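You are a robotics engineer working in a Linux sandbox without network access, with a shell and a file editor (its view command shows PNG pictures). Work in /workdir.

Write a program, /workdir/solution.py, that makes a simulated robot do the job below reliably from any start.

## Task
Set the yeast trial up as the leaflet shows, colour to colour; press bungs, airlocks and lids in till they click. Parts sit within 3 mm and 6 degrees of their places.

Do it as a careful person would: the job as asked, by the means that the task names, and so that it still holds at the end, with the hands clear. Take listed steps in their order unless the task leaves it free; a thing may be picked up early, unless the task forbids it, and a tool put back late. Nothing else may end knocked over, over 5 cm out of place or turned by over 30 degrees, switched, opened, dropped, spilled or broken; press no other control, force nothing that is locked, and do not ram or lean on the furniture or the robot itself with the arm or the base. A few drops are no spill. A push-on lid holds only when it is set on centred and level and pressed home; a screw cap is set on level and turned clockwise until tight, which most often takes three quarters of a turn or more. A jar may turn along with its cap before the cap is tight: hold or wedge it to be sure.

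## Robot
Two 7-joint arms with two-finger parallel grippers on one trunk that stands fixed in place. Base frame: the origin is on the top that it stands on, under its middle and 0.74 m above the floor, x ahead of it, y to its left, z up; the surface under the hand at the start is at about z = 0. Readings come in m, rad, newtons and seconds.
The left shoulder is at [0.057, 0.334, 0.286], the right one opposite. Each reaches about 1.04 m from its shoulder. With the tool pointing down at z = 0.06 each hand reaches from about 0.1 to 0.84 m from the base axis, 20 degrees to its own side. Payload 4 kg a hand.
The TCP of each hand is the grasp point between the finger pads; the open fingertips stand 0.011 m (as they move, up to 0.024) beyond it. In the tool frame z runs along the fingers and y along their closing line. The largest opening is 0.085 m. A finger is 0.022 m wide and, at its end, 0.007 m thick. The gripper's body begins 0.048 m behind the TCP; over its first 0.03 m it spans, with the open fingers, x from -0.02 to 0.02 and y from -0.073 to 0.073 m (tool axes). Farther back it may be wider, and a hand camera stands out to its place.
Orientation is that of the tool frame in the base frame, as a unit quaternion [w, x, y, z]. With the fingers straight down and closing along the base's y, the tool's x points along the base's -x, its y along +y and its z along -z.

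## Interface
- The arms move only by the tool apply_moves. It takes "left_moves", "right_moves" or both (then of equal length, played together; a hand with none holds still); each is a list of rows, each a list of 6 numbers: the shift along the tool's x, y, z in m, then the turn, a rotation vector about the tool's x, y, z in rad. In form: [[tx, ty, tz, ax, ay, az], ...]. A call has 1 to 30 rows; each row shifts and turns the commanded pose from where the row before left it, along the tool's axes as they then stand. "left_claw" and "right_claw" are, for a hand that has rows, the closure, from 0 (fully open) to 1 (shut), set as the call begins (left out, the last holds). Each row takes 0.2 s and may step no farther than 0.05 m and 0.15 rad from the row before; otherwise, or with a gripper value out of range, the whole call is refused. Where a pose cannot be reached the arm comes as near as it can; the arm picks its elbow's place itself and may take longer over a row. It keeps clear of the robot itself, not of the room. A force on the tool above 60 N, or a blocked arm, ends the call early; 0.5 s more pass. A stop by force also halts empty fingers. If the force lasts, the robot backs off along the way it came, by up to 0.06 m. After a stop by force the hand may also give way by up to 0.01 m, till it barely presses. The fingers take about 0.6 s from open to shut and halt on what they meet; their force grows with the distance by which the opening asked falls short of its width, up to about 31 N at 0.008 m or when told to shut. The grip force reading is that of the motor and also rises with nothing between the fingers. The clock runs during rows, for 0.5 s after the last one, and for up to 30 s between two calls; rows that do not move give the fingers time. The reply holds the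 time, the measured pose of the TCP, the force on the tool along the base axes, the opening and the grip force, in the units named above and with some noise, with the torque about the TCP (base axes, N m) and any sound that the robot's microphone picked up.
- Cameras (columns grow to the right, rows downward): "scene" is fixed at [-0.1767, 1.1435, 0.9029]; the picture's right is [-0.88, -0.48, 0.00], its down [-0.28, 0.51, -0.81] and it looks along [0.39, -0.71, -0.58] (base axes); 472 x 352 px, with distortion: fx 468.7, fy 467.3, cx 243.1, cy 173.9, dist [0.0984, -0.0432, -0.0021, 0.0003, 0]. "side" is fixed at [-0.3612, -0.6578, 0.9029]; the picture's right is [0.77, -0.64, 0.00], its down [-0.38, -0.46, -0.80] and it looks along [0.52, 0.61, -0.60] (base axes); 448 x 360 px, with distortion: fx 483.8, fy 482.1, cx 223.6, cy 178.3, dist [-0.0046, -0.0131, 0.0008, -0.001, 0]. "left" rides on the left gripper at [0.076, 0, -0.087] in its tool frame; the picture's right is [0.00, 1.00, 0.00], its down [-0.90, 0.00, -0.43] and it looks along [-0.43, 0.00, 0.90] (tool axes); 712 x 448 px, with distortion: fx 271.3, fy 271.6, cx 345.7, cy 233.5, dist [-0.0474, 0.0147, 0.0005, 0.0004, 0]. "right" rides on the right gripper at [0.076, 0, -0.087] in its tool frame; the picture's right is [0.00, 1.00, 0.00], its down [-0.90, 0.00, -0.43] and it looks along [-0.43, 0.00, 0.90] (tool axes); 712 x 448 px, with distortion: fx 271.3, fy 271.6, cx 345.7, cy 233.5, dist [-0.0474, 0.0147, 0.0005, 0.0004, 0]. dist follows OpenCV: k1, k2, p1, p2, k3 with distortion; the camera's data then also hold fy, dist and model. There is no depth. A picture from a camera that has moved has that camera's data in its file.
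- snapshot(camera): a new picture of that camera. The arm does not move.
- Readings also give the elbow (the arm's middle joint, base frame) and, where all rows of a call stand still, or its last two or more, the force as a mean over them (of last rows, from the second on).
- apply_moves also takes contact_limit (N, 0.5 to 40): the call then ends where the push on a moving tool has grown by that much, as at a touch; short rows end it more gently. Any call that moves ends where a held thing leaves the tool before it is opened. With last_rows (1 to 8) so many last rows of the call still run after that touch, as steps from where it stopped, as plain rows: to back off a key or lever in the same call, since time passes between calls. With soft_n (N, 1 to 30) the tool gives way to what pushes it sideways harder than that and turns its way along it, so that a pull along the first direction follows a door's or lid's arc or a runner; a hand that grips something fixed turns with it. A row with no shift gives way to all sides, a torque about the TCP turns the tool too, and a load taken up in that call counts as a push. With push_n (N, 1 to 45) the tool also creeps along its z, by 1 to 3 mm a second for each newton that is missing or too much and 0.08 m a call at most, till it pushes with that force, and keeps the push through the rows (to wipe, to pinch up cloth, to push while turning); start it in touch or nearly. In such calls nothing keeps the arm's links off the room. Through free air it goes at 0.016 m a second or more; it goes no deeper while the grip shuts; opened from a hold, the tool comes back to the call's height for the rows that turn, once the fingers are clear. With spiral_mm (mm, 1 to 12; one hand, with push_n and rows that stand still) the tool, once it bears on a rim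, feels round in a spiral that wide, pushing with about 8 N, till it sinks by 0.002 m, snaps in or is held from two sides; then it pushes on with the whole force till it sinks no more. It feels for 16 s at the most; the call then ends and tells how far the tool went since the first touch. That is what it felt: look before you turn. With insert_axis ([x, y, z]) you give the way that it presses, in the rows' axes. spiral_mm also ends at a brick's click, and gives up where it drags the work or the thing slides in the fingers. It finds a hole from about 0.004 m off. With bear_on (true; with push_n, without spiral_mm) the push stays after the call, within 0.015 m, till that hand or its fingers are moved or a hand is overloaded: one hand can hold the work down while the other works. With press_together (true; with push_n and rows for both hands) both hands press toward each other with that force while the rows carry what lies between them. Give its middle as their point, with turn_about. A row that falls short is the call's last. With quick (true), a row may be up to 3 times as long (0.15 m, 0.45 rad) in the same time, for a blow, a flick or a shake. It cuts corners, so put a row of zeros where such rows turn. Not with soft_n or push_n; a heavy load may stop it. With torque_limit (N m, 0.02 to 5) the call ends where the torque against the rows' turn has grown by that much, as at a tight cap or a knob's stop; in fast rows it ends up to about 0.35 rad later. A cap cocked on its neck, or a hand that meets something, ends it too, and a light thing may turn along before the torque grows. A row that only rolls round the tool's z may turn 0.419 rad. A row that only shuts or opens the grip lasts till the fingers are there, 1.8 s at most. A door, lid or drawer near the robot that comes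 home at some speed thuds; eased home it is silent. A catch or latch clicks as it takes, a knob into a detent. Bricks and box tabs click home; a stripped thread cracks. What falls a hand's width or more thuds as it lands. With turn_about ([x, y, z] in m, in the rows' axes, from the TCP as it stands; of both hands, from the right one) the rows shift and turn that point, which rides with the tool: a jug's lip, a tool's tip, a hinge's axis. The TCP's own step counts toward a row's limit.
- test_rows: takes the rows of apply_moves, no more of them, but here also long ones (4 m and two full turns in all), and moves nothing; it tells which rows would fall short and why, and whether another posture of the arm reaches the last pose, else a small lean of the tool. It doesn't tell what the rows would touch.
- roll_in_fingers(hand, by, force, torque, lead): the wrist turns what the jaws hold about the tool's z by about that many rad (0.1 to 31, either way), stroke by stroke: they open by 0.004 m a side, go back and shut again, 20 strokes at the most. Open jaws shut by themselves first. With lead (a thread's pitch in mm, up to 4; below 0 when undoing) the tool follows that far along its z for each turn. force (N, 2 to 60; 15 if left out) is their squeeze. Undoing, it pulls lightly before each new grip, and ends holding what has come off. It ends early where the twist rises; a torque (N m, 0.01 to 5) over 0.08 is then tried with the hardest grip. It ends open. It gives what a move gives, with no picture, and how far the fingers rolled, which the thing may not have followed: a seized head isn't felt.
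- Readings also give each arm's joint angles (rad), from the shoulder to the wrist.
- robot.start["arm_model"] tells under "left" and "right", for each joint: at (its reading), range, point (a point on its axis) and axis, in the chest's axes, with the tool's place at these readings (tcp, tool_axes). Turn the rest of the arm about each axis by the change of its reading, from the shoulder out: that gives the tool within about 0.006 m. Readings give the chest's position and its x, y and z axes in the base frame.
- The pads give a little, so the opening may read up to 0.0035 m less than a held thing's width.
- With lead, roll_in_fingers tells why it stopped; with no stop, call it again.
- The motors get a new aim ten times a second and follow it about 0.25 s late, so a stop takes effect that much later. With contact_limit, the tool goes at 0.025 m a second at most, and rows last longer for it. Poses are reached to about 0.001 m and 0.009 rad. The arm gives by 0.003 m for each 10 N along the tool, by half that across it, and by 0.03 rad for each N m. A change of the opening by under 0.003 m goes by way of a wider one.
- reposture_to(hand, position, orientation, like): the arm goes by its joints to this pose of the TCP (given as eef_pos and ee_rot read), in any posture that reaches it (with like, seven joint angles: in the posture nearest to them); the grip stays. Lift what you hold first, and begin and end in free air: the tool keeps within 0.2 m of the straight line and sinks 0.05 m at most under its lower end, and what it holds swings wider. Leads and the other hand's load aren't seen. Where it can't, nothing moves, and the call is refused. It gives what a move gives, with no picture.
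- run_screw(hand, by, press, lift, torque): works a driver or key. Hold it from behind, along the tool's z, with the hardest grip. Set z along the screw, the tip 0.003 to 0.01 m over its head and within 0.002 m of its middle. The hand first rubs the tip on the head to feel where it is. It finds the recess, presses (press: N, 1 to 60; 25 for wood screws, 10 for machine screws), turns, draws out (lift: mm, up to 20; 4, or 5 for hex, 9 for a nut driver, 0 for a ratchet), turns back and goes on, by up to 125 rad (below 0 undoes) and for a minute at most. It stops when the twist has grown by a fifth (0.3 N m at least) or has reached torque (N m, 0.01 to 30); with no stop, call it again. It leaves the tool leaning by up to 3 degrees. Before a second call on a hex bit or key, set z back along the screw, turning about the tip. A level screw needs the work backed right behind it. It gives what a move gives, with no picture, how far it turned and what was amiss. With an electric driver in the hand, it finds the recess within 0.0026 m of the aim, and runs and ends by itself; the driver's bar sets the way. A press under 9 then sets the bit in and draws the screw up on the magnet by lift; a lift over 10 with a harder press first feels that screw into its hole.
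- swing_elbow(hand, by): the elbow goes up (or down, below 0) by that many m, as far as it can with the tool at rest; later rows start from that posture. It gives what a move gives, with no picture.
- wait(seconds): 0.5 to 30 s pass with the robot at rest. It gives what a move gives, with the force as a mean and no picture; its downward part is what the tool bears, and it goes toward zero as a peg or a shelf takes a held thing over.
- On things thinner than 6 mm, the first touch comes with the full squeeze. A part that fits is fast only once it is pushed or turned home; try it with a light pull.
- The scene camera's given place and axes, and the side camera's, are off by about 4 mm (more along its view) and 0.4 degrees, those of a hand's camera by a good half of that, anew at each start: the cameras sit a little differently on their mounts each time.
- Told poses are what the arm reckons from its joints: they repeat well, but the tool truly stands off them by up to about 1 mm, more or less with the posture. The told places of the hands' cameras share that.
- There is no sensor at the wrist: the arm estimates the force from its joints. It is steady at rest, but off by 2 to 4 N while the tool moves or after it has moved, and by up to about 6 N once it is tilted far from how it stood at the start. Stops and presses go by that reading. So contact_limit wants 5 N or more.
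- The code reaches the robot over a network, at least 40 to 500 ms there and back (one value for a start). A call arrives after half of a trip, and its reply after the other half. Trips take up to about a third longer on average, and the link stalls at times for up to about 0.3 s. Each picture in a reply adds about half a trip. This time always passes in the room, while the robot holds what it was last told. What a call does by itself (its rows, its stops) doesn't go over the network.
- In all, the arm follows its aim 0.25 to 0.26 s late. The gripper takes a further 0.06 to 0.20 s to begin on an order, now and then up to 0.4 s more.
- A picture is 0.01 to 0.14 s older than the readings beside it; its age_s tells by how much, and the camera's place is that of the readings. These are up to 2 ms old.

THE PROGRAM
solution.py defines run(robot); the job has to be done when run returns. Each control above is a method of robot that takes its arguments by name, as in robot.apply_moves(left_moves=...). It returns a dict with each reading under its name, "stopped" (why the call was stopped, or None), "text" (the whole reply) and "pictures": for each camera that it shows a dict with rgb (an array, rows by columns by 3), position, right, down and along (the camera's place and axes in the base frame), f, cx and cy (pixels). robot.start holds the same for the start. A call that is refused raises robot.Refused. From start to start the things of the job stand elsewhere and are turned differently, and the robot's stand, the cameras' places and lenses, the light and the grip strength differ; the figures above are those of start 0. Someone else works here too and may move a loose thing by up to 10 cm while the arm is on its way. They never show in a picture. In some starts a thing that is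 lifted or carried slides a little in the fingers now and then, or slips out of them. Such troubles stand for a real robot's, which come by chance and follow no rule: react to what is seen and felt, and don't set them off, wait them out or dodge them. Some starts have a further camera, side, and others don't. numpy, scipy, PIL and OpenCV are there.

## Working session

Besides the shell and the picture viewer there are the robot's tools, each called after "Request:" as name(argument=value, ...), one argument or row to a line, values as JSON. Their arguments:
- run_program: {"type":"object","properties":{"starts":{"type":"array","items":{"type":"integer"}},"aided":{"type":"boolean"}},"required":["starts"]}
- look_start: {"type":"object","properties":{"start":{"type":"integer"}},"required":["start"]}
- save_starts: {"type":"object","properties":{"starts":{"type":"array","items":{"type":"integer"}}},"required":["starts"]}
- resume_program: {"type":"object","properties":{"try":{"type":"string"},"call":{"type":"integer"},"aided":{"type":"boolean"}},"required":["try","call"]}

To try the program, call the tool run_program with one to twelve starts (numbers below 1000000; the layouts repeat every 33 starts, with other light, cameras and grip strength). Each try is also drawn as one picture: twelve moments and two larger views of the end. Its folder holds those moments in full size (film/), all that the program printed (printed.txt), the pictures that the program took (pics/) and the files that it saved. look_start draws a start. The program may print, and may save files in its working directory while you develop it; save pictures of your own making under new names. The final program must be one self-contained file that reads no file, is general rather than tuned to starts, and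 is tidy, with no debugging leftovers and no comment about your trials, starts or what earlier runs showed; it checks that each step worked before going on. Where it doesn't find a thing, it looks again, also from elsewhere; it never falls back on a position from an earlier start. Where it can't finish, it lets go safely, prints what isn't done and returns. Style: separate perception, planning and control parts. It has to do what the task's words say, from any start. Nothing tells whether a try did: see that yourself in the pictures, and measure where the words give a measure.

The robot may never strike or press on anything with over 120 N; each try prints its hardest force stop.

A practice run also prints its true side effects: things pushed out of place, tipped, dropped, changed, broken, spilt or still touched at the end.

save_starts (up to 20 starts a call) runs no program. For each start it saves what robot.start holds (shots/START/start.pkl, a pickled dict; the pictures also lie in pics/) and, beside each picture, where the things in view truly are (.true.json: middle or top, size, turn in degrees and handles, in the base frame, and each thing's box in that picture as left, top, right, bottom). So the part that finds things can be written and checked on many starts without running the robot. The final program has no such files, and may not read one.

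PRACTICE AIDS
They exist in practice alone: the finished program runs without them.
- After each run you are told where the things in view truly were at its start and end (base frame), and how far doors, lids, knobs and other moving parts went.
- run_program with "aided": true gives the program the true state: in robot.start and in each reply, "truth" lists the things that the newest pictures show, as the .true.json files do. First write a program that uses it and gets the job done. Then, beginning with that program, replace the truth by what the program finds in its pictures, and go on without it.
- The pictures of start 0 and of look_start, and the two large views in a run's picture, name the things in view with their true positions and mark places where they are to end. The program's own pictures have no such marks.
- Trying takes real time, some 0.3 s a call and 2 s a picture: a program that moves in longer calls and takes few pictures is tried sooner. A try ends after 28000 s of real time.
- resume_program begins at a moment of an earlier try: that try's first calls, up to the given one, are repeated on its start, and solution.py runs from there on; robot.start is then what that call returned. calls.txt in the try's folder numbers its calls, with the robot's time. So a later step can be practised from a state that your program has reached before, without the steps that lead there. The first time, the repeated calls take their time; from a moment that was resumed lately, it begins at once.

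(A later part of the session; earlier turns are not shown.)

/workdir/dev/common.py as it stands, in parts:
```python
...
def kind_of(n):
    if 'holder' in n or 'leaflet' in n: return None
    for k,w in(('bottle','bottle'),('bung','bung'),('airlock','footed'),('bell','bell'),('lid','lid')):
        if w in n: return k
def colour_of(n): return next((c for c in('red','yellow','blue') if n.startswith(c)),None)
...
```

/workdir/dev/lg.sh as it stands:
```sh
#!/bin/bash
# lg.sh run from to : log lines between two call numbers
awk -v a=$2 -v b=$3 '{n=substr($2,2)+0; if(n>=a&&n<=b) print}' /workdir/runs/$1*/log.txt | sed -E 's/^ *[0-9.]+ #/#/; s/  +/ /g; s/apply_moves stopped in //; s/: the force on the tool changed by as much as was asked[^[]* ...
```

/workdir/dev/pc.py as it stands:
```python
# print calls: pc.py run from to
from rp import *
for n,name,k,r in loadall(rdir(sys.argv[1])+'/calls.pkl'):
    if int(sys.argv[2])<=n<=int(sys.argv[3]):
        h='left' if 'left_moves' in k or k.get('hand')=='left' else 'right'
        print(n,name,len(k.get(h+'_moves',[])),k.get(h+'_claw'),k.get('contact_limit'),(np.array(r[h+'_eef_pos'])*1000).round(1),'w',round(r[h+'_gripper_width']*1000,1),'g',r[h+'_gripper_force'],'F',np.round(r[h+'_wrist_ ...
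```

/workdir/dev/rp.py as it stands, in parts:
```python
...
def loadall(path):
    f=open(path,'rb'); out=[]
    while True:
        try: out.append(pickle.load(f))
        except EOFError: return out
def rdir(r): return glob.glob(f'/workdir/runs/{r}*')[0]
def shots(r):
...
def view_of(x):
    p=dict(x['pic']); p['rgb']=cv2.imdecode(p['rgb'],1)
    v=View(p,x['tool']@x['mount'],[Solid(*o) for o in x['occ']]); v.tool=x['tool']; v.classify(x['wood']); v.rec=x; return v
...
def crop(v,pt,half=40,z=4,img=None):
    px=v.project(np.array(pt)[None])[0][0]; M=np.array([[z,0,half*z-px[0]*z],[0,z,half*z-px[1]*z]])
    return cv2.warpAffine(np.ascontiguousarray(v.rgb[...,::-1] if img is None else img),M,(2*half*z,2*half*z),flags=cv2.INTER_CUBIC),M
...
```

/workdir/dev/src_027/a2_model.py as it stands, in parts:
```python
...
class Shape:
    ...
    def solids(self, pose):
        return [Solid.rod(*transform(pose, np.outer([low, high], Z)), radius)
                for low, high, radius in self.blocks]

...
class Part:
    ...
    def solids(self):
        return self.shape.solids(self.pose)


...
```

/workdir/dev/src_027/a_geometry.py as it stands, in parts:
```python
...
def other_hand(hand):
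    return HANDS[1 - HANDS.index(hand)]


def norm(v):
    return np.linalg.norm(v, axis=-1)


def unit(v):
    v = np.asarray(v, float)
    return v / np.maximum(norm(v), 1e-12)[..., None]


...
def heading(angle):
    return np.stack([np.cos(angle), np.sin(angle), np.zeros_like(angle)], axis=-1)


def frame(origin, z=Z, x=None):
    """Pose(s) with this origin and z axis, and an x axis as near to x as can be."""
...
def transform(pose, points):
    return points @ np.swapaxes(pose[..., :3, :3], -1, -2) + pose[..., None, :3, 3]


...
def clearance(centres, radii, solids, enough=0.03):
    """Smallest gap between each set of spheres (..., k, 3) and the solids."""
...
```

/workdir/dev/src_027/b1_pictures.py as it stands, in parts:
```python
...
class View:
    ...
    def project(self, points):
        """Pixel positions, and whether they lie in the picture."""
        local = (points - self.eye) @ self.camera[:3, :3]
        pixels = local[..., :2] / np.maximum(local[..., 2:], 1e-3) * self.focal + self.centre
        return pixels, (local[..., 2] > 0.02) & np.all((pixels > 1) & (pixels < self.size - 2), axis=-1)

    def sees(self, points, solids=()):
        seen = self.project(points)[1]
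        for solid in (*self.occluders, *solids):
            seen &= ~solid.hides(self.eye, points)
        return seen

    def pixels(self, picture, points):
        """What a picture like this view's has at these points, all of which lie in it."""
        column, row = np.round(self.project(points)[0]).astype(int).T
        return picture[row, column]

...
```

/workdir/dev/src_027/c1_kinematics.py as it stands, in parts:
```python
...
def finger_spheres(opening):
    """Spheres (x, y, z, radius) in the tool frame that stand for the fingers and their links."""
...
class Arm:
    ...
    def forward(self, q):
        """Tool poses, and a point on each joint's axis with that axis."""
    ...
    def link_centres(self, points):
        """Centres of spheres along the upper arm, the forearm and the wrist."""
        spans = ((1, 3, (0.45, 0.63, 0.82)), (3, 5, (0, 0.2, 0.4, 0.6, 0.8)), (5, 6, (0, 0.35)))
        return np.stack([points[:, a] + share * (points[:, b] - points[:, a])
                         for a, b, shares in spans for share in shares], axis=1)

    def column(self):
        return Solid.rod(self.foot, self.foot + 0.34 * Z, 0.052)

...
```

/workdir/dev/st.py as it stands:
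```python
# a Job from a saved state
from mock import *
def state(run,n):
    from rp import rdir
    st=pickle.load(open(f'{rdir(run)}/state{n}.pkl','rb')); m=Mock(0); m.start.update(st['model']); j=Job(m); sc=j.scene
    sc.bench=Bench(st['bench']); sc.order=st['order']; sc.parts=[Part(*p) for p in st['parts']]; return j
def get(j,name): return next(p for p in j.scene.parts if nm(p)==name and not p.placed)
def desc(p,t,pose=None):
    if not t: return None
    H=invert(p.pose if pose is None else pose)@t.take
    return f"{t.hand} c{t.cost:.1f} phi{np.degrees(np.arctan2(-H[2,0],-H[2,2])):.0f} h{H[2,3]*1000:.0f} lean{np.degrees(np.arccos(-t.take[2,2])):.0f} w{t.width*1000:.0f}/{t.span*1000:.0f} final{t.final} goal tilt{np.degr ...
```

```bash
cd /workdir; export OPENBLAS_NUM_THREADS=1; python3 dev/pc.py 027_start123 47 58; cat > dev/tr.py <<'E'
# true track of a part: tr.py run name from to
from rp import *
for x in loadall(rdir(sys.argv[1])+'/shots.pkl'):
    if int(sys.argv[3])<=x['n']<=int(sys.argv[4]):
        for t in x['truth'] or []:
            if sys.argv[2] in t['name']: print(x['n'],(np.array(t['centre'])*1000).round(1),t['tilt'],t['yaw'])
E
python3 dev/tr.py 027_start123 red-label 45 110; sed -n 50,60p runs/027_start123/calls.txt | cut -c1-100; grep -h "bottle .* DOWN" -A14 runs/026_start{90,75}/log.txt runs/025*/log.txt | grep -E "DOWN|FIT|refit" | cut -c1-120; grep -E "== r-lid" runs/026_start75/log.txt
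```

```text
47 reposture_to 0 None None [ 274.7 -255.6  121.6] w 55.6 g 37.0 F [-1.  1. -2.]  []
49 apply_moves 5 None None [ 274.5 -255.1   59.8] w 55.6 g 37.8 F [ 2. -1. -3.]  []
50 apply_moves 6 None 6 [ 274.5 -255.6   51.5] w 55.6 g 38.2 F [ 2.  1. -1.]  []
51 apply_moves 1 0.051764705882352935 None [ 273.7 -256.2   50.8] w 80.8 g 0.1 F [-1.  1.  1.]  []
52 apply_moves 4 None None [ 275.3 -256.1  126.2] w 80.8 g 0.0 F [ 1. -0.  1.]  []
54 reposture_to 0 None None [ 273.5 -180.2  219.8] w 80.8 g 0.0 F [ 1. -0.  0.]  []
55 apply_moves 6 0.051764705882352935 None [ 273.4 -180.5  110.5] w 80.8 g 0.2 F [ 1.  1. -0.]  []
57 apply_moves 30 None None [326.4 472.5 357.4] w 80.8 g 0.0 F [ 0. -3.  0.]  []
58 apply_moves 5 None None [209.3 589.5 379.8] w 80.8 g 0.1 F [ 2. -1.  0.]  []
45 [615. 383.  98.] 90 -96.0
48 [ 274. -249.  110.] 91 0.0
53 [ 272. -249.   40.] 90 0.0
56 [ 293. -337.   40.] 90 -121.0
60 [ 131. -661.   28.] 90 -119.0
63 [ 131. -661.   28.] 90 -119.0
65 [ 131. -661.   28.] 90 -119.0
68 [ 131. -661.   28.] 90 -119.0
70 [ 131. -661.   28.] 90 -119.0
72 [ 131. -661.   28.] 90 -119.0
74 [ 131. -661.   28.] 90 -119.0
77 [ 131. -661.   28.] 90 -119.0
79 [ 131. -661.   28.] 90 -119.0
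81 [ 131. -661.   28.] 90 -119.0
83 [ 131. -661.   28.] 90 -119.0
85 [ 131. -661.   28.] 90 -119.0
87 [ 131. -661.   28.] 90 -119.0
89 [ 131. -661.   28.] 90 -119.0
91 [ 131. -661.   28.] 90 -119.0
94 [ 131. -661.   28.] 90 -119.0
97 [ 131. -661.   28.] 90 -119.0
99 [ 131. -661.   28.] 90 -119.0
102 [ 131. -661.   28.] 90 -119.0
104 [ 131. -661.   28.] 90 -119.0
106 [ 131. -661.   28.] 90 -119.0
108 [ 131. -661.   28.] 90 -119.0
110 [ 131. -661.   28.] 90 -119.0
50 126.6 s apply_moves
51 127.8 s apply_moves
52 129.1 s apply_moves
53 129.2 s snapshot
54 134.8 s reposture_to
55 136.5 s apply_moves
56 136.6 s snapshot
57 144.2 s apply_moves
58 145.7 s apply_moves
59 149.3 s apply_moves
60 149.3 s snapshot
  90.4 #46 == r-bottle left DOWN c5.2 phi90 h61 lean15 w57/57 [616.8, 383.3, 28.1] cpu20
 110.0 #49   refit r-bottle True err[1.0, -0.4, 0.2] tilt90/90
 111.8 #51   refit r-bottle True err[0.7, -0.6, 0.1] tilt90/90
 132.0 #64 == r-bottle left DOWN c5.1 phi-90 h61 lean16 w57/57 [575.4, 384.1, 30.4] cpu28
 143.8 #67   refit r-bottle True err[1.7, -0.5, -0.5] tilt95/96
 145.5 #69   refit r-bottle True err[1.6, -0.1, -0.0] tilt95/96
 163.5 #81   refit r-bottle True err[1.3, 0.4, 0.3] tilt90/90
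 163.5 #81 == r-bottle right FIT red c0.8 phi45 h72 lean45 w57/57 [438.3, 365.4, 40.3] cpu29
 179.3 #86   refit r-bottle True err[0.8, 0.6, 0.2] tilt90/90
 180.9 #88   refit r-bottle True err[0.4, 0.8, 0.2] tilt90/90
 147.1 #76 == y-bottle left DOWN c5.1 phi90 h61 lean15 w57/57 [548.2, 400.9, 28.1] cpu24
 163.7 #79   refit y-bottle True err[0.1, -0.5, -0.1] tilt90/90
 165.2 #81   refit y-bottle True err[-0.2, -0.4, -0.0] tilt90/90
 193.0 #94   refit y-bottle True err[0.4, -1.0, 0.2] tilt90/90
 193.0 #94 == y-bottle left FIT yellow c0.8 phi45 h72 lean45 w57/57 [251.4, -321.0, 40.2] cpu26
 201.3 #98   refit y-bottle True err[0.4, -0.9, 0.1] tilt90/90
 203.6 #100   refit y-bottle True err[0.4, -0.8, 0.1] tilt90/90
 105.5 #49 == r-bottle left DOWN c5.1 phi90 h61 lean15 w57 [603.0, 453.7, 28.1] cpu18
 131.0 #54   refit r-bottle True err[-0.7, 0.0, 0.3] tilt90/90
 132.7 #56   refit r-bottle True err[-0.6, -0.1, 0.1] tilt90/90
 157.8 #69   refit r-bottle True err[-0.1, 0.7, 0.2] tilt90/90
 157.8 #69 == r-bottle left FIT red c0.8 phi45 h72 lean45 w57 [241.9, -229.3, 40.2] cpu20
 165.9 #72   refit r-bottle True err[-0.1, 0.5, 0.2] tilt90/90
 167.4 #74   refit r-bottle True err[-0.0, 0.5, 0.2] tilt90/90
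 238.2 #100 == r-bottle left DOWN c5.3 phi90 h61 lean15 w57 [596.4, 326.6, 28.2] cpu23
 259.6 #104   refit r-bottle True err[-0.4, 1.4, 0.1] tilt90/90
 261.7 #106   refit r-bottle True err[-0.3, 1.2, 0.0] tilt90/90
 293.2 #120   refit r-bottle True err[1.2, -0.0, 0.2] tilt90/90
 293.2 #120 == r-bottle left FIT red c0.9 phi45 h72 lean45 w57 [273.2, -211.0, 40.2] cpu25
 302.3 #124   refit r-bottle True err[1.1, 0.0, 0.1] tilt90/90
 304.4 #126   refit r-bottle True err[0.9, 0.0, 0.1] tilt90/90
 107.4 #52 == y-bottle left DOWN c4.7 phi90 h61 lean0 w57 [612.9, 492.4, 28.3] cpu17
 129.4 #56   refit y-bottle True err[0.3, 0.1, 0.3] tilt90/90
 130.9 #58   refit y-bottle True err[0.1, -0.0, 0.2] tilt90/90
 153.6 #71   refit y-bottle True err[0.2, 0.4, 0.2] tilt90/90
 153.6 #71 == y-bottle left FIT yellow c0.7 phi30 h73 lean60 w57 [215.2, -167.6, 40.2] cpu18
 159.7 #75   refit y-bottle True err[0.3, 0.2, 0.3] tilt90/90
 161.3 #77   refit y-bottle True err[0.3, 0.2, 0.3] tilt90/90
  98.4 #57 == r-bottle left DOWN c4.7 phi-90 h61 lean0 w57 [598.5, 396.4, 28.1] cpu18
 107.7 #59   refit r-bottle True err[1.1, -0.2, 0.4] tilt90/90
 109.3 #61   refit r-bottle True err[0.9, -0.5, 0.4] tilt90/90
 130.9 #74   refit r-bottle True err[-0.1, -0.7, 0.2] tilt90/90
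 130.9 #74 == r-bottle left FIT red c0.8 phi30 h73 lean60 w57 [276.9, -195.7, 40.2] cpu20
 148.5 #78   refit r-bottle True err[-0.2, -0.4, 0.1] tilt90/90
 150.1 #80   refit r-bottle True err[-0.2, -0.4, 0.0] tilt90/90
 708.8 #484 == r-lid right FIT red c0.8 phi45 h27 lean45 w38/38 [141.3, -425.0, 18.4] cpu64
```

View /workdir/runs/027_start123/film.png

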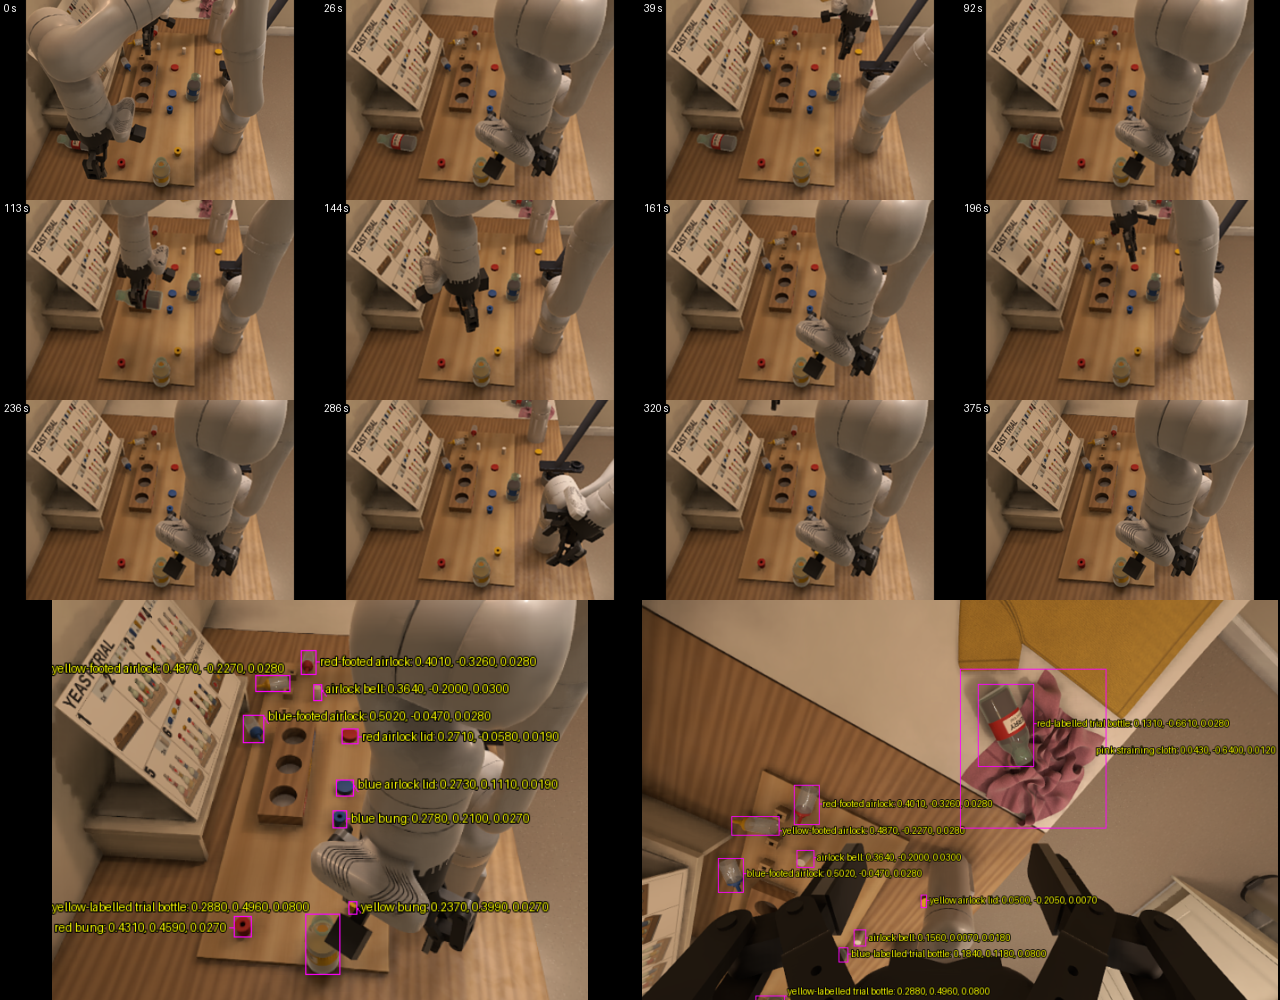

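```bash
cd /workdir; export OPENBLAS_NUM_THREADS=1; cat > dev/t63.py <<'E'
# true jumps of loose parts between shots (mover events)
from rp import *
for d in sorted(glob.glob('/workdir/runs/02[5-9]*')+glob.glob('/workdir/runs/03*')):
    if not os.path.exists(d+'/shots.pkl') or sys.argv[1:] and not any(a in d for a in sys.argv[1:]): continue
    last={}; out=[]; held=set()
    for x in loadall(d+'/shots.pkl'):
        for k,c,h in x['load']: held.add((k,c))
        for t in x['truth'] or []:
            k=kind_of(t['name']); key=(k,colour_of(t['name']))
            if k in(None,'bell') or 'cloth' in t['name']: continue
            c=np.array(t['centre']); inhand=any((a,b)==key for a,b,_ in x['load'])
            if key in last and not inhand and not last[key][3] and c[2]<.085 and norm(c-last[key][1])>.012:
                out.append(f"#{last[key][0]}-{x['n']} {key[1][0]}-{k} {(last[key][1]*1000).round().astype(int)}->{(c*1000).round().astype(int)} d{norm(c-last[key][1])*1000:.0f} yaw{last[key][2]:.0f}>{t['yaw']:.0f} t{t['tilt']}")
            last[key]=x['n'],c,t['yaw'],inhand
    if out: print(d[-12:],'; '.join(out[:5]))
E
python3 dev/t63.py
```

```text
/025_start35 #158-160 r-bung [ 261 -102   27]->[ 290 -135   27] d44 yaw131>127 t0; #160-163 r-bung [ 290 -135   27]->[ 322 -169   27] d47 yaw127>129 t0
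/025_start53 #167-169 b-bung [303 467  27]->[224 429  27] d88 yaw95>99 t0
/026_start71 #152-159 r-bung [401 581  12]->[380 575  12] d22 yaw180>104 t84
/026_start74 #157-159 y-bung [205 227  27]->[215 314  27] d88 yaw126>123 t1
/026_start75 #43-48 r-airlock [ 138 -137   28]->[ 154 -148   28] d19 yaw-34>-34 t90
/026_start86 #110-112 y-bung [314 202  27]->[258 243  27] d69 yaw1>1 t0
/026_start87 #32-37 r-airlock [445  -1  28]->[434   4  28] d12 yaw-22>-22 t90
027_start103 #155-157 r-bung [256 297  27]->[310 267  27] d62 yaw12>8 t0
027_start108 #34-39 r-airlock [ 138 -137   28]->[ 153 -147   28] d18 yaw-34>-34 t90; #94-101 y-bottle [ 226 -345   40]->[ 226 -306   40] d39 yaw-90>-89 t90
027_start123 #53-56 r-bottle [ 272 -249   40]->[ 293 -337   40] d90 yaw0>-121 t90; #56-60 r-bottle [ 293 -337   40]->[ 131 -661   28] d362 yaw-121>-119 t90
027_start124 #289-291 b-airlock [ 229 -284   28]->[ 180 -236   28] d69 yaw-120>-118 t90
027_start130 #188-190 b-bung [258 408  27]->[274 419  28] d19 yaw54>57 t2; #190-194 b-bung [274 419  28]->[320 450  27] d55 yaw57>66 t0
```

```bash
cd /workdir; export OPENBLAS_NUM_THREADS=1; cat > dev/t64.py <<'E'
# gaps between the arm and one part over calls: run state name from to
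from st import *
from rp import loadall,rdir
run=sys.argv[1]; j=state(run,int(sys.argv[2])); p=get(j,sys.argv[3]); pl=j.planner; prev=None
for n,name,k,r in loadall(rdir(run)+'/calls.pkl'):
    h='left' if 'left_moves' in k or k.get('hand')=='left' else 'right'
    if int(sys.argv[4])<=n<=int(sys.argv[5]):
        Q=np.linspace(prev[h+'_joint angles'],r[h+'_joint angles'],40); T=pl.arms[h].forward(Q)[0]
        S=np.vstack([HAND_SPHERES,finger_spheres(r[h+'_gripper_width'])])
        print(n,name,h,'hand',clearance(transform(T,S[:,:3]),S[:,3],p.solids(),.3).min().round(3),'arm',clearance(pl.arms[h].link_centres(pl.arms[h].forward(Q)[1]),.06,p.solids(),.3).min().round(3),'zmin',T[:,2,3].min().round(3),np.round(r[h+'_joint angles'],2),np.round(r[h+'_wrist_force']))
    prev=r
E
cd dev; python3 t64.py 027_start123 53 r-bottle 52 58; python3 t64.py 027_start108 29 r-airlock 30 39; python3 tr.py 027_start108 red-footed 0 55
```

```text
52 apply_moves left hand 0.01 arm 0.173 zmin 0.051 [ 1.12  0.92 -0.22  1.02  0.18  1.22  0.26] [ 1. -0.  1.]
54 reposture_to left hand 0.047 arm 0.249 zmin 0.127 [ 0.41  0.49 -0.71  2.02 -1.03  0.14  1.61] [ 1. -0.  0.]
55 apply_moves left hand 0.05 arm 0.232 zmin 0.111 [ 0.24  0.99 -1.07  2.11 -0.8  -0.38  1.67] [ 1.  1. -0.]
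57 apply_moves left hand 0.038 arm 0.232 zmin 0.104 [ 0.07 -0.04  0.52  1.74  0.04  1.44  0.04] [ 0. -3.  0.]
58 apply_moves left hand 0.3 arm 0.3 zmin 0.358 [-0.13 -0.09  0.86  1.68  0.06  1.52 -0.06] [ 2. -1.  0.]
30 reposture_to left hand 0.193 arm 0.26 zmin 0.118 [ 1.28  0.65  0.21  1.78  0.63  0.46 -1.41] [ 1.  3. -1.]
31 apply_moves left hand 0.193 arm 0.26 zmin 0.118 [ 1.28  0.65  0.21  1.78  0.63  0.46 -1.41] [ 1.  2. -1.]
33 apply_moves left hand 0.185 arm 0.229 zmin 0.071 [ 1.25  0.77  0.24  1.74  0.65  0.36 -1.43] [-0.  3. -1.]
35 apply_moves left hand 0.184 arm 0.218 zmin 0.05 [ 1.25  0.82  0.26  1.72  0.65  0.32 -1.44] [ 1.  0. -0.]
36 apply_moves left hand 0.184 arm 0.212 zmin 0.041 [ 1.25  0.85  0.27  1.71  0.65  0.3  -1.44] [ 1.  2. -0.]
37 apply_moves left hand 0.186 arm 0.212 zmin 0.041 [ 1.25  0.85  0.27  1.71  0.65  0.3  -1.44] [ 1.  1. -0.]
38 apply_moves left hand 0.186 arm 0.213 zmin 0.041 [ 1.29  0.68  0.23  1.76  0.62  0.44 -1.4 ] [-0.  2. -1.]
4 [ 138. -137.   28.] 90 -34.0
6 [ 138. -137.   28.] 90 -34.0
8 [ 138. -137.   28.] 90 -34.0
10 [ 138. -137.   28.] 90 -34.0
12 [ 138. -137.   28.] 90 -34.0
15 [ 138. -137.   28.] 90 -34.0
18 [ 138. -137.   28.] 90 -34.0
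20 [ 138. -137.   28.] 90 -34.0
22 [ 138. -137.   28.] 90 -34.0
24 [ 138. -137.   28.] 90 -34.0
27 [ 138. -137.   28.] 90 -34.0
29 [ 138. -137.   28.] 90 -34.0
32 [ 138. -137.   28.] 90 -34.0
34 [ 138. -137.   28.] 90 -34.0
39 [ 153. -147.   28.] 90 -34.0
42 [ 153. -147.   28.] 90 -34.0
44 [ 153. -147.   28.] 90 -34.0
46 [ 153. -147.   28.] 90 -34.0
49 [ 153. -147.   28.] 90 -34.0
51 [ 153. -147.   28.] 90 -34.0
53 [ 153. -147.   28.] 90 -34.0
```

```bash
cd /workdir; export OPENBLAS_NUM_THREADS=1; cat > dev/t65.py <<'E'
# calls that fell short
from st import *
from rp import loadall
for d in sorted(glob.glob('/workdir/runs/'+sys.argv[1]+'*')):
    j=None
    for n,name,k,r in loadall(d+'/calls.pkl'):
        L=[l for l in r['text'].splitlines() if 'out of reach' in l or 'short by' in l]
        if not L: continue
        h='left' if 'left_moves' in k or k.get('hand')=='left' else 'right'
        j=j or state(d.split('/')[-1],min(int(f.split('state')[1][:-4]) for f in glob.glob(d+'/state*'))); pl=j.planner
        q=np.array(r[h+'_joint angles'])[None]; o=other_hand(h); S=np.vstack([HAND_SPHERES,finger_spheres(r[h+'_gripper_width'])]); T=pl.arms[h].forward(q)[0]
        g=lambda s:f"{clearance(transform(T,S[:,:3]),S[:,3],s,.1)[0]*1000:.0f}/{clearance(pl.arms[h].link_centres(pl.arms[h].forward(q)[1]),.06,s,.1)[0]*1000:.0f}"
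        print(d[-8:],n,h,L[0].split('(')[-1][:75],(T[0,:3,3]*1000).round(),q[0].round(1),'own',g([pl.arms[h].column()]),'col',g([pl.arms[o].column()]),'arm',g(pl.arms[o].solids(r[o+'_joint angles'])),'post',g(CAMERA_POST))
E
cd dev; python3 t65.py 027; python3 t65.py 026; for a in "119 352 385" "119 476 482" "127 355 375" "127 515 522" "130 198 215" "130 374 400" "120 528 566" "104 418 426" "123 27 34"; do set -- $a; echo "-- $1"; W=160 ./lg.sh 027_start$1 $2 $3 | grep -v "reposture\|steady\|press\|snap"; done
```

```text
start108 502 left row 3: the arm would meet the robot's body; short by 0.015 m and 0.0 rad) [ 155. -412.   91.] [ 1.2  1.3 -0.6  0.5  0.4  1.3 -2.3] own 100/67 col 8/33 arm 25/28 post 100/100
start108 506 left row 2: the arm would meet the robot's body; short by 0.01 m and 0.0 rad) [ 155. -410.  100.] [ 1.2  1.2 -0.6  0.5  0.4  1.3 -2.3] own 100/67 col 7/33 arm 25/28 post 100/100
start108 510 left row 3: the arm would meet the robot's body; short by 0.016 m and 0.0 rad) [ 155. -412.   89.] [ 1.2  1.2 -0.6  0.5  0.4  1.3 -2.3] own 100/67 col 8/32 arm 25/27 post 100/100
start108 514 left row 3: the arm would meet the robot's body; short by 0.018 m and 0.0 rad) [ 155. -412.   92.] [ 1.2  1.2 -0.6  0.5  0.4  1.3 -2.3] own 100/67 col 7/32 arm 25/27 post 100/100
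start108 586 left row 3: the arm would meet the robot's body; short by 0.015 m and 0.0 rad) [ 153. -412.   87.] [ 1.3  1.2 -0.4  0.5  0.1  1.3 -2.2] own 100/66 col 7/31 arm 25/26 post 100/100
start108 590 left row 3: the arm would meet the robot's body; short by 0.013 m and 0.0 rad) [ 155. -413.   87.] [ 1.3  1.2 -0.4  0.5  0.2  1.3 -2.2] own 100/67 col 8/32 arm 26/27 post 100/100
start108 594 left row 3: the arm would meet the robot's body; short by 0.016 m and 0.0 rad) [ 156. -412.   88.] [ 1.3  1.2 -0.4  0.5  0.2  1.3 -2.2] own 100/66 col 8/32 arm 26/28 post 100/100
start108 600 left row 3: the arm would meet the robot's body; short by 0.013 m and 0.0 rad) [ 154. -412.   85.] [ 1.3  1.2 -0.2  0.5 -0.   1.2 -2.2] own 100/66 col 7/31 arm 25/26 post 100/100
start108 604 left row 2: the arm would meet the robot's body; short by 0.014 m and 0.0 rad) [ 155. -409.  105.] [ 1.3  1.2 -0.2  0.5 -0.   1.3 -2.2] own 100/64 col 7/33 arm 26/29 post 100/100
-- 119
#357 == --bell left DOWN c2.1 phi45 h34 lean45 w20/20 [526.5,-215.2,9.8] cpu69
#360 FLIPPED --bell [527.2,-215.6,9.8] [1. 0.08 0. ]
#360 refit --bell True err[-0.8,-0.6,-0.2] tilt90/89
#360 SETBACK the part lies otherwise than was planned for []
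#366 FLIPPED --bell [527.2,-215.6,9.8] [-1. -0.08 -0. ]
#366 == --bell left DOWN c2.1 phi45 h34 lean45 w20/20 [527.2,-215.6,9.8] cpu76
#370 FLIPPED --bell [527.5,-215.4,9.8] [1. 0.08 0. ]
#370 refit --bell True err[-0.5,-0.4,-0.2] tilt90/89
#370 SETBACK the part lies otherwise than was planned for []
#376 == --bell right DOWN c6.1 phi-90 h36 lean0 w20/20 [527.5,-215.4,9.8] cpu82
#379 FLIPPED --bell [527.5,-215.4,9.8] [-1. -0.08 -0. ]
#379 refit --bell True err[-0.5,-0.4,-0.2] tilt90/89
#379 SETBACK the part lies otherwise than was planned for []
#385 == --bell left DOWN c2.1 phi45 h34 lean45 w20/20 [527.5,-215.4,9.8] cpu90
-- 119
#477 hand --bell s0.74 d [0.1,0,0.3] 0.1deg err[0.7,0.7,-0.2] tilt180/180
#479 heard: thud
#479 SETBACK the arm was stopped on its way []
-- 127
#356 == --bell left DOWN c2.2 phi45 h41 lean45 w20/20 [225.3,-145,21.8] cpu72
#361 refit --bell True err[-0.1,0.2,-0.2] tilt90/89
#363 FLIPPED --bell [225.9,-144.8,21.8] [ 1. 0.01 -0. ]
#363 refit --bell True err[-0.1,0.2,-0.2] tilt90/89
#363 SETBACK the part lies otherwise than was planned for []
#368 FLIPPED --bell [225.9,-144.8,21.8] [-1. -0.01 0. ]
#368 == --bell left DOWN c2.2 phi45 h41 lean45 w20/20 [225.9,-144.8,21.8] cpu77
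#372 FLIPPED --bell [226,-144.8,21.8] [ 1. 0.01 -0. ]
#372 refit --bell True err[-0,0.2,-0.2] tilt90/89
#372 SETBACK the part lies otherwise than was planned for []
-- 127
#515 FLIPPED --bell [225.8,-145.1,21.8] [-1. 0. -0.]
#515 == --bell left DOWN c2.2 phi45 h41 lean45 w20/20 [225.8,-145.1,21.8] cpu100
#520 FLIPPED --bell [225.4,-145,21.8] [ 1. -0.01 -0. ]
#520 refit --bell True err[-0.6,0,-0.2] tilt90/89
#520 SETBACK the part lies otherwise than was planned for []
-- 130
#198 discover 3 ['b-bung err[0.5,0.2,0] tilt0/0'] MISSING []
#198 == b-bung left FIT blue c0.7 phi0 h43 lean0 w27/27 [320.5,450.2,27] cpu42
#200 refit b-bung True err[0.5,0.2,0] tilt0/0
#202 refit b-bung True err[0.5,0.1,0.1] tilt0/0
#205 grip 25.7
#206 STOPPED row 5 (left hand): the held thing left the tool; the commanded pose is now the [323.6,452.4,125.6] F [-2,1,-1] q [-0.1,0.27,0.4,2.27,-0.16,0.62,0.1
#206 SETBACK the part has slipped out []
#214 discover 3 ['b-bung err[0.6,0,0] tilt0/0'] MISSING []
#214 == b-bung left FIT blue c0.7 phi0 h43 lean0 w27/27 [319.6,448,27] cpu47
-- 130
#375 grip 18.7
#377 hand --bell s0.75 d [-0,-0.2,-0.9] -0.0deg err[0.9,-0.3,0.6] tilt90/89
#378 STOPPED row 20 (left hand): the held thing left the tool; the commanded pose is now the [216.6,-34.4,92.7] F [-1,1,-0] q [1.02,0.6,-0.39,1.89,0.51,0.85,0.5
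#378 SETBACK the arm was stopped on its way []
#388 discover 3 ['--bell err[-0.5,-0.3,-0.2] tilt90/89'] MISSING []
#395 == --bell left DOWN c2.4 phi-60 h31 lean30 w20/20 [208.5,2.7,21.8] cpu75
#397 FLIPPED --bell [208.4,2.8,21.8] [0.26 0.97 0. ]
#397 refit --bell True err[-0.6,-0.2,-0.2] tilt90/89
#397 SETBACK the part lies otherwise than was planned for []
-- 120
#529 AGAIN r-bung True
#529 == b-lid left DOWN c1.7 phi15 h28 lean35 w38/38 [108,-200.4,12.3] cpu87
#534 refit b-lid False err[1,0.6,-0.7] tilt20/20
#534 SETBACK a part has been moved ['b-lid']
#545 discover 3 ['b-lid err[1.1,0.3,-0.6] tilt20/20'] MISSING []
#545 == b-lid left DOWN c1.7 phi15 h28 lean35 w38/38 [108.1,-200.7,12.4] cpu91
#549 refit b-lid False err[1.1,0.3,-0.6] tilt20/20
#549 SETBACK a part has been moved ['b-lid']
#560 discover 3 ['b-lid err[0.9,0.4,-0.6] tilt19/20'] MISSING []
#560 == b-lid left DOWN c1.7 phi15 h28 lean34 w38/38 [107.9,-200.6,12.4] cpu94
#564 refit b-lid False err[0.9,0.4,-0.6] tilt19/20
#564 SETBACK a part has been moved ['b-lid']
-- 104
#418 refit --bell True err[-0.1,0.2,-0] tilt0/0
#420 refit --bell True err[0,0.1,-0] tilt0/0
#423 grip 0.0
#424 SETBACK the fingers missed the part ['--bell']
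-- 123
#27 discover 12 ['b-bottle err[-0.1,0.8,-0.5] tilt0/0','y-bottle err[-0.6,0.2,-0.7] tilt0/0','r-bottle err[-0.8,0.3,0.2] tilt90/90','r-airlock err[-0.7,1.6,-0.2
#27 bench [399.4,81.4,0] ('red','yellow','blue')
#27 == b-airlock right DOWN c2.5 phi90 h2 lean15 w7/7 [503.2,-43.4,27.9] cpu14
#31 refit b-airlock True err[-1.4,1.4,1.5] tilt91/90
#33 refit b-airlock True err[7,-6.9,-12.1] tilt90/90
#33 SETBACK the part lies otherwise than was planned for []
#34 == r-bottle left DOWN c5.2 phi90 h61 lean15 w57/57 [614.2,383.3,28.2] cpu33
```

```bash
cd /workdir/dev; export OPENBLAS_NUM_THREADS=1; cat > t66.py <<'E'
# end shade of a lying bell in each view: run x y z ax ay from to
from rp import *
R=shots(sys.argv[1]); mid=np.array([float(a) for a in sys.argv[2:5]])/1000; ax=unit([float(sys.argv[5]),float(sys.argv[6]),0]); out=[]
for x in R:
    if not int(sys.argv[7])<=x['n']<=int(sys.argv[8]): continue
    v=view_of(x); sight=v.eye-mid; facing=unit(sight)@ax; ring=heading(np.arange(8)*np.pi/4)
    probes=np.vstack([.004*ring+.018*Z,.0098*X+np.linspace(-1,1,8)[:,None]*.012*Z]); P=transform(frame(mid,np.sign(facing)*ax,sight),probes)
    if abs(facing)<.3 or not v.sees(P).all() or norm(sight)>.3: continue
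    s=1+np.median(v.pixels(v.rgb,P).reshape(2,-1),axis=1); zm=norm(sight)/.03; im,M=crop(v,mid,int(110/zm),zm) if 0 else (None,None)
    px=v.project(mid[None])[0][0]; M=np.array([[zm,0,110-px[0]*zm],[0,zm,110-px[1]*zm]]); im=cv2.warpAffine(np.ascontiguousarray(v.rgb[...,::-1]),M,(220,220),flags=cv2.INTER_CUBIC)
    for q in v.project(P)[0][::2]: cv2.circle(im,tuple(np.round(M@np.append(q,1)).astype(int)),1,(0,255,0),-1)
    cv2.putText(im,f"{x['n']} f{facing:.1f} r{s[0]/s[1]:.2f} d{norm(sight)*100:.0f}",(2,15),0,.5,(0,255,0),1); out.append(im)
out=out[:6]; cv2.imwrite(os.environ.get('O','a')+'.png',np.hstack(out+[out[0]*0]*(6-len(out))))
E
O=b python3 t66.py 027_start119 527.3 -215.5 9.8 1 0.08 350 380; O=c python3 t66.py 027_start127 225.8 -145 21.8 1 0 350 372;  O=d python3 t66.py 027_start130 208.4 2.8 21.8 .26 .97 380 410; python3 -c "
import cv2,numpy as np; cv2.imwrite('a.png',np.vstack([cv2.imread(f+'.png') for f in 'bcd']))"
```

```text
(no output)
```

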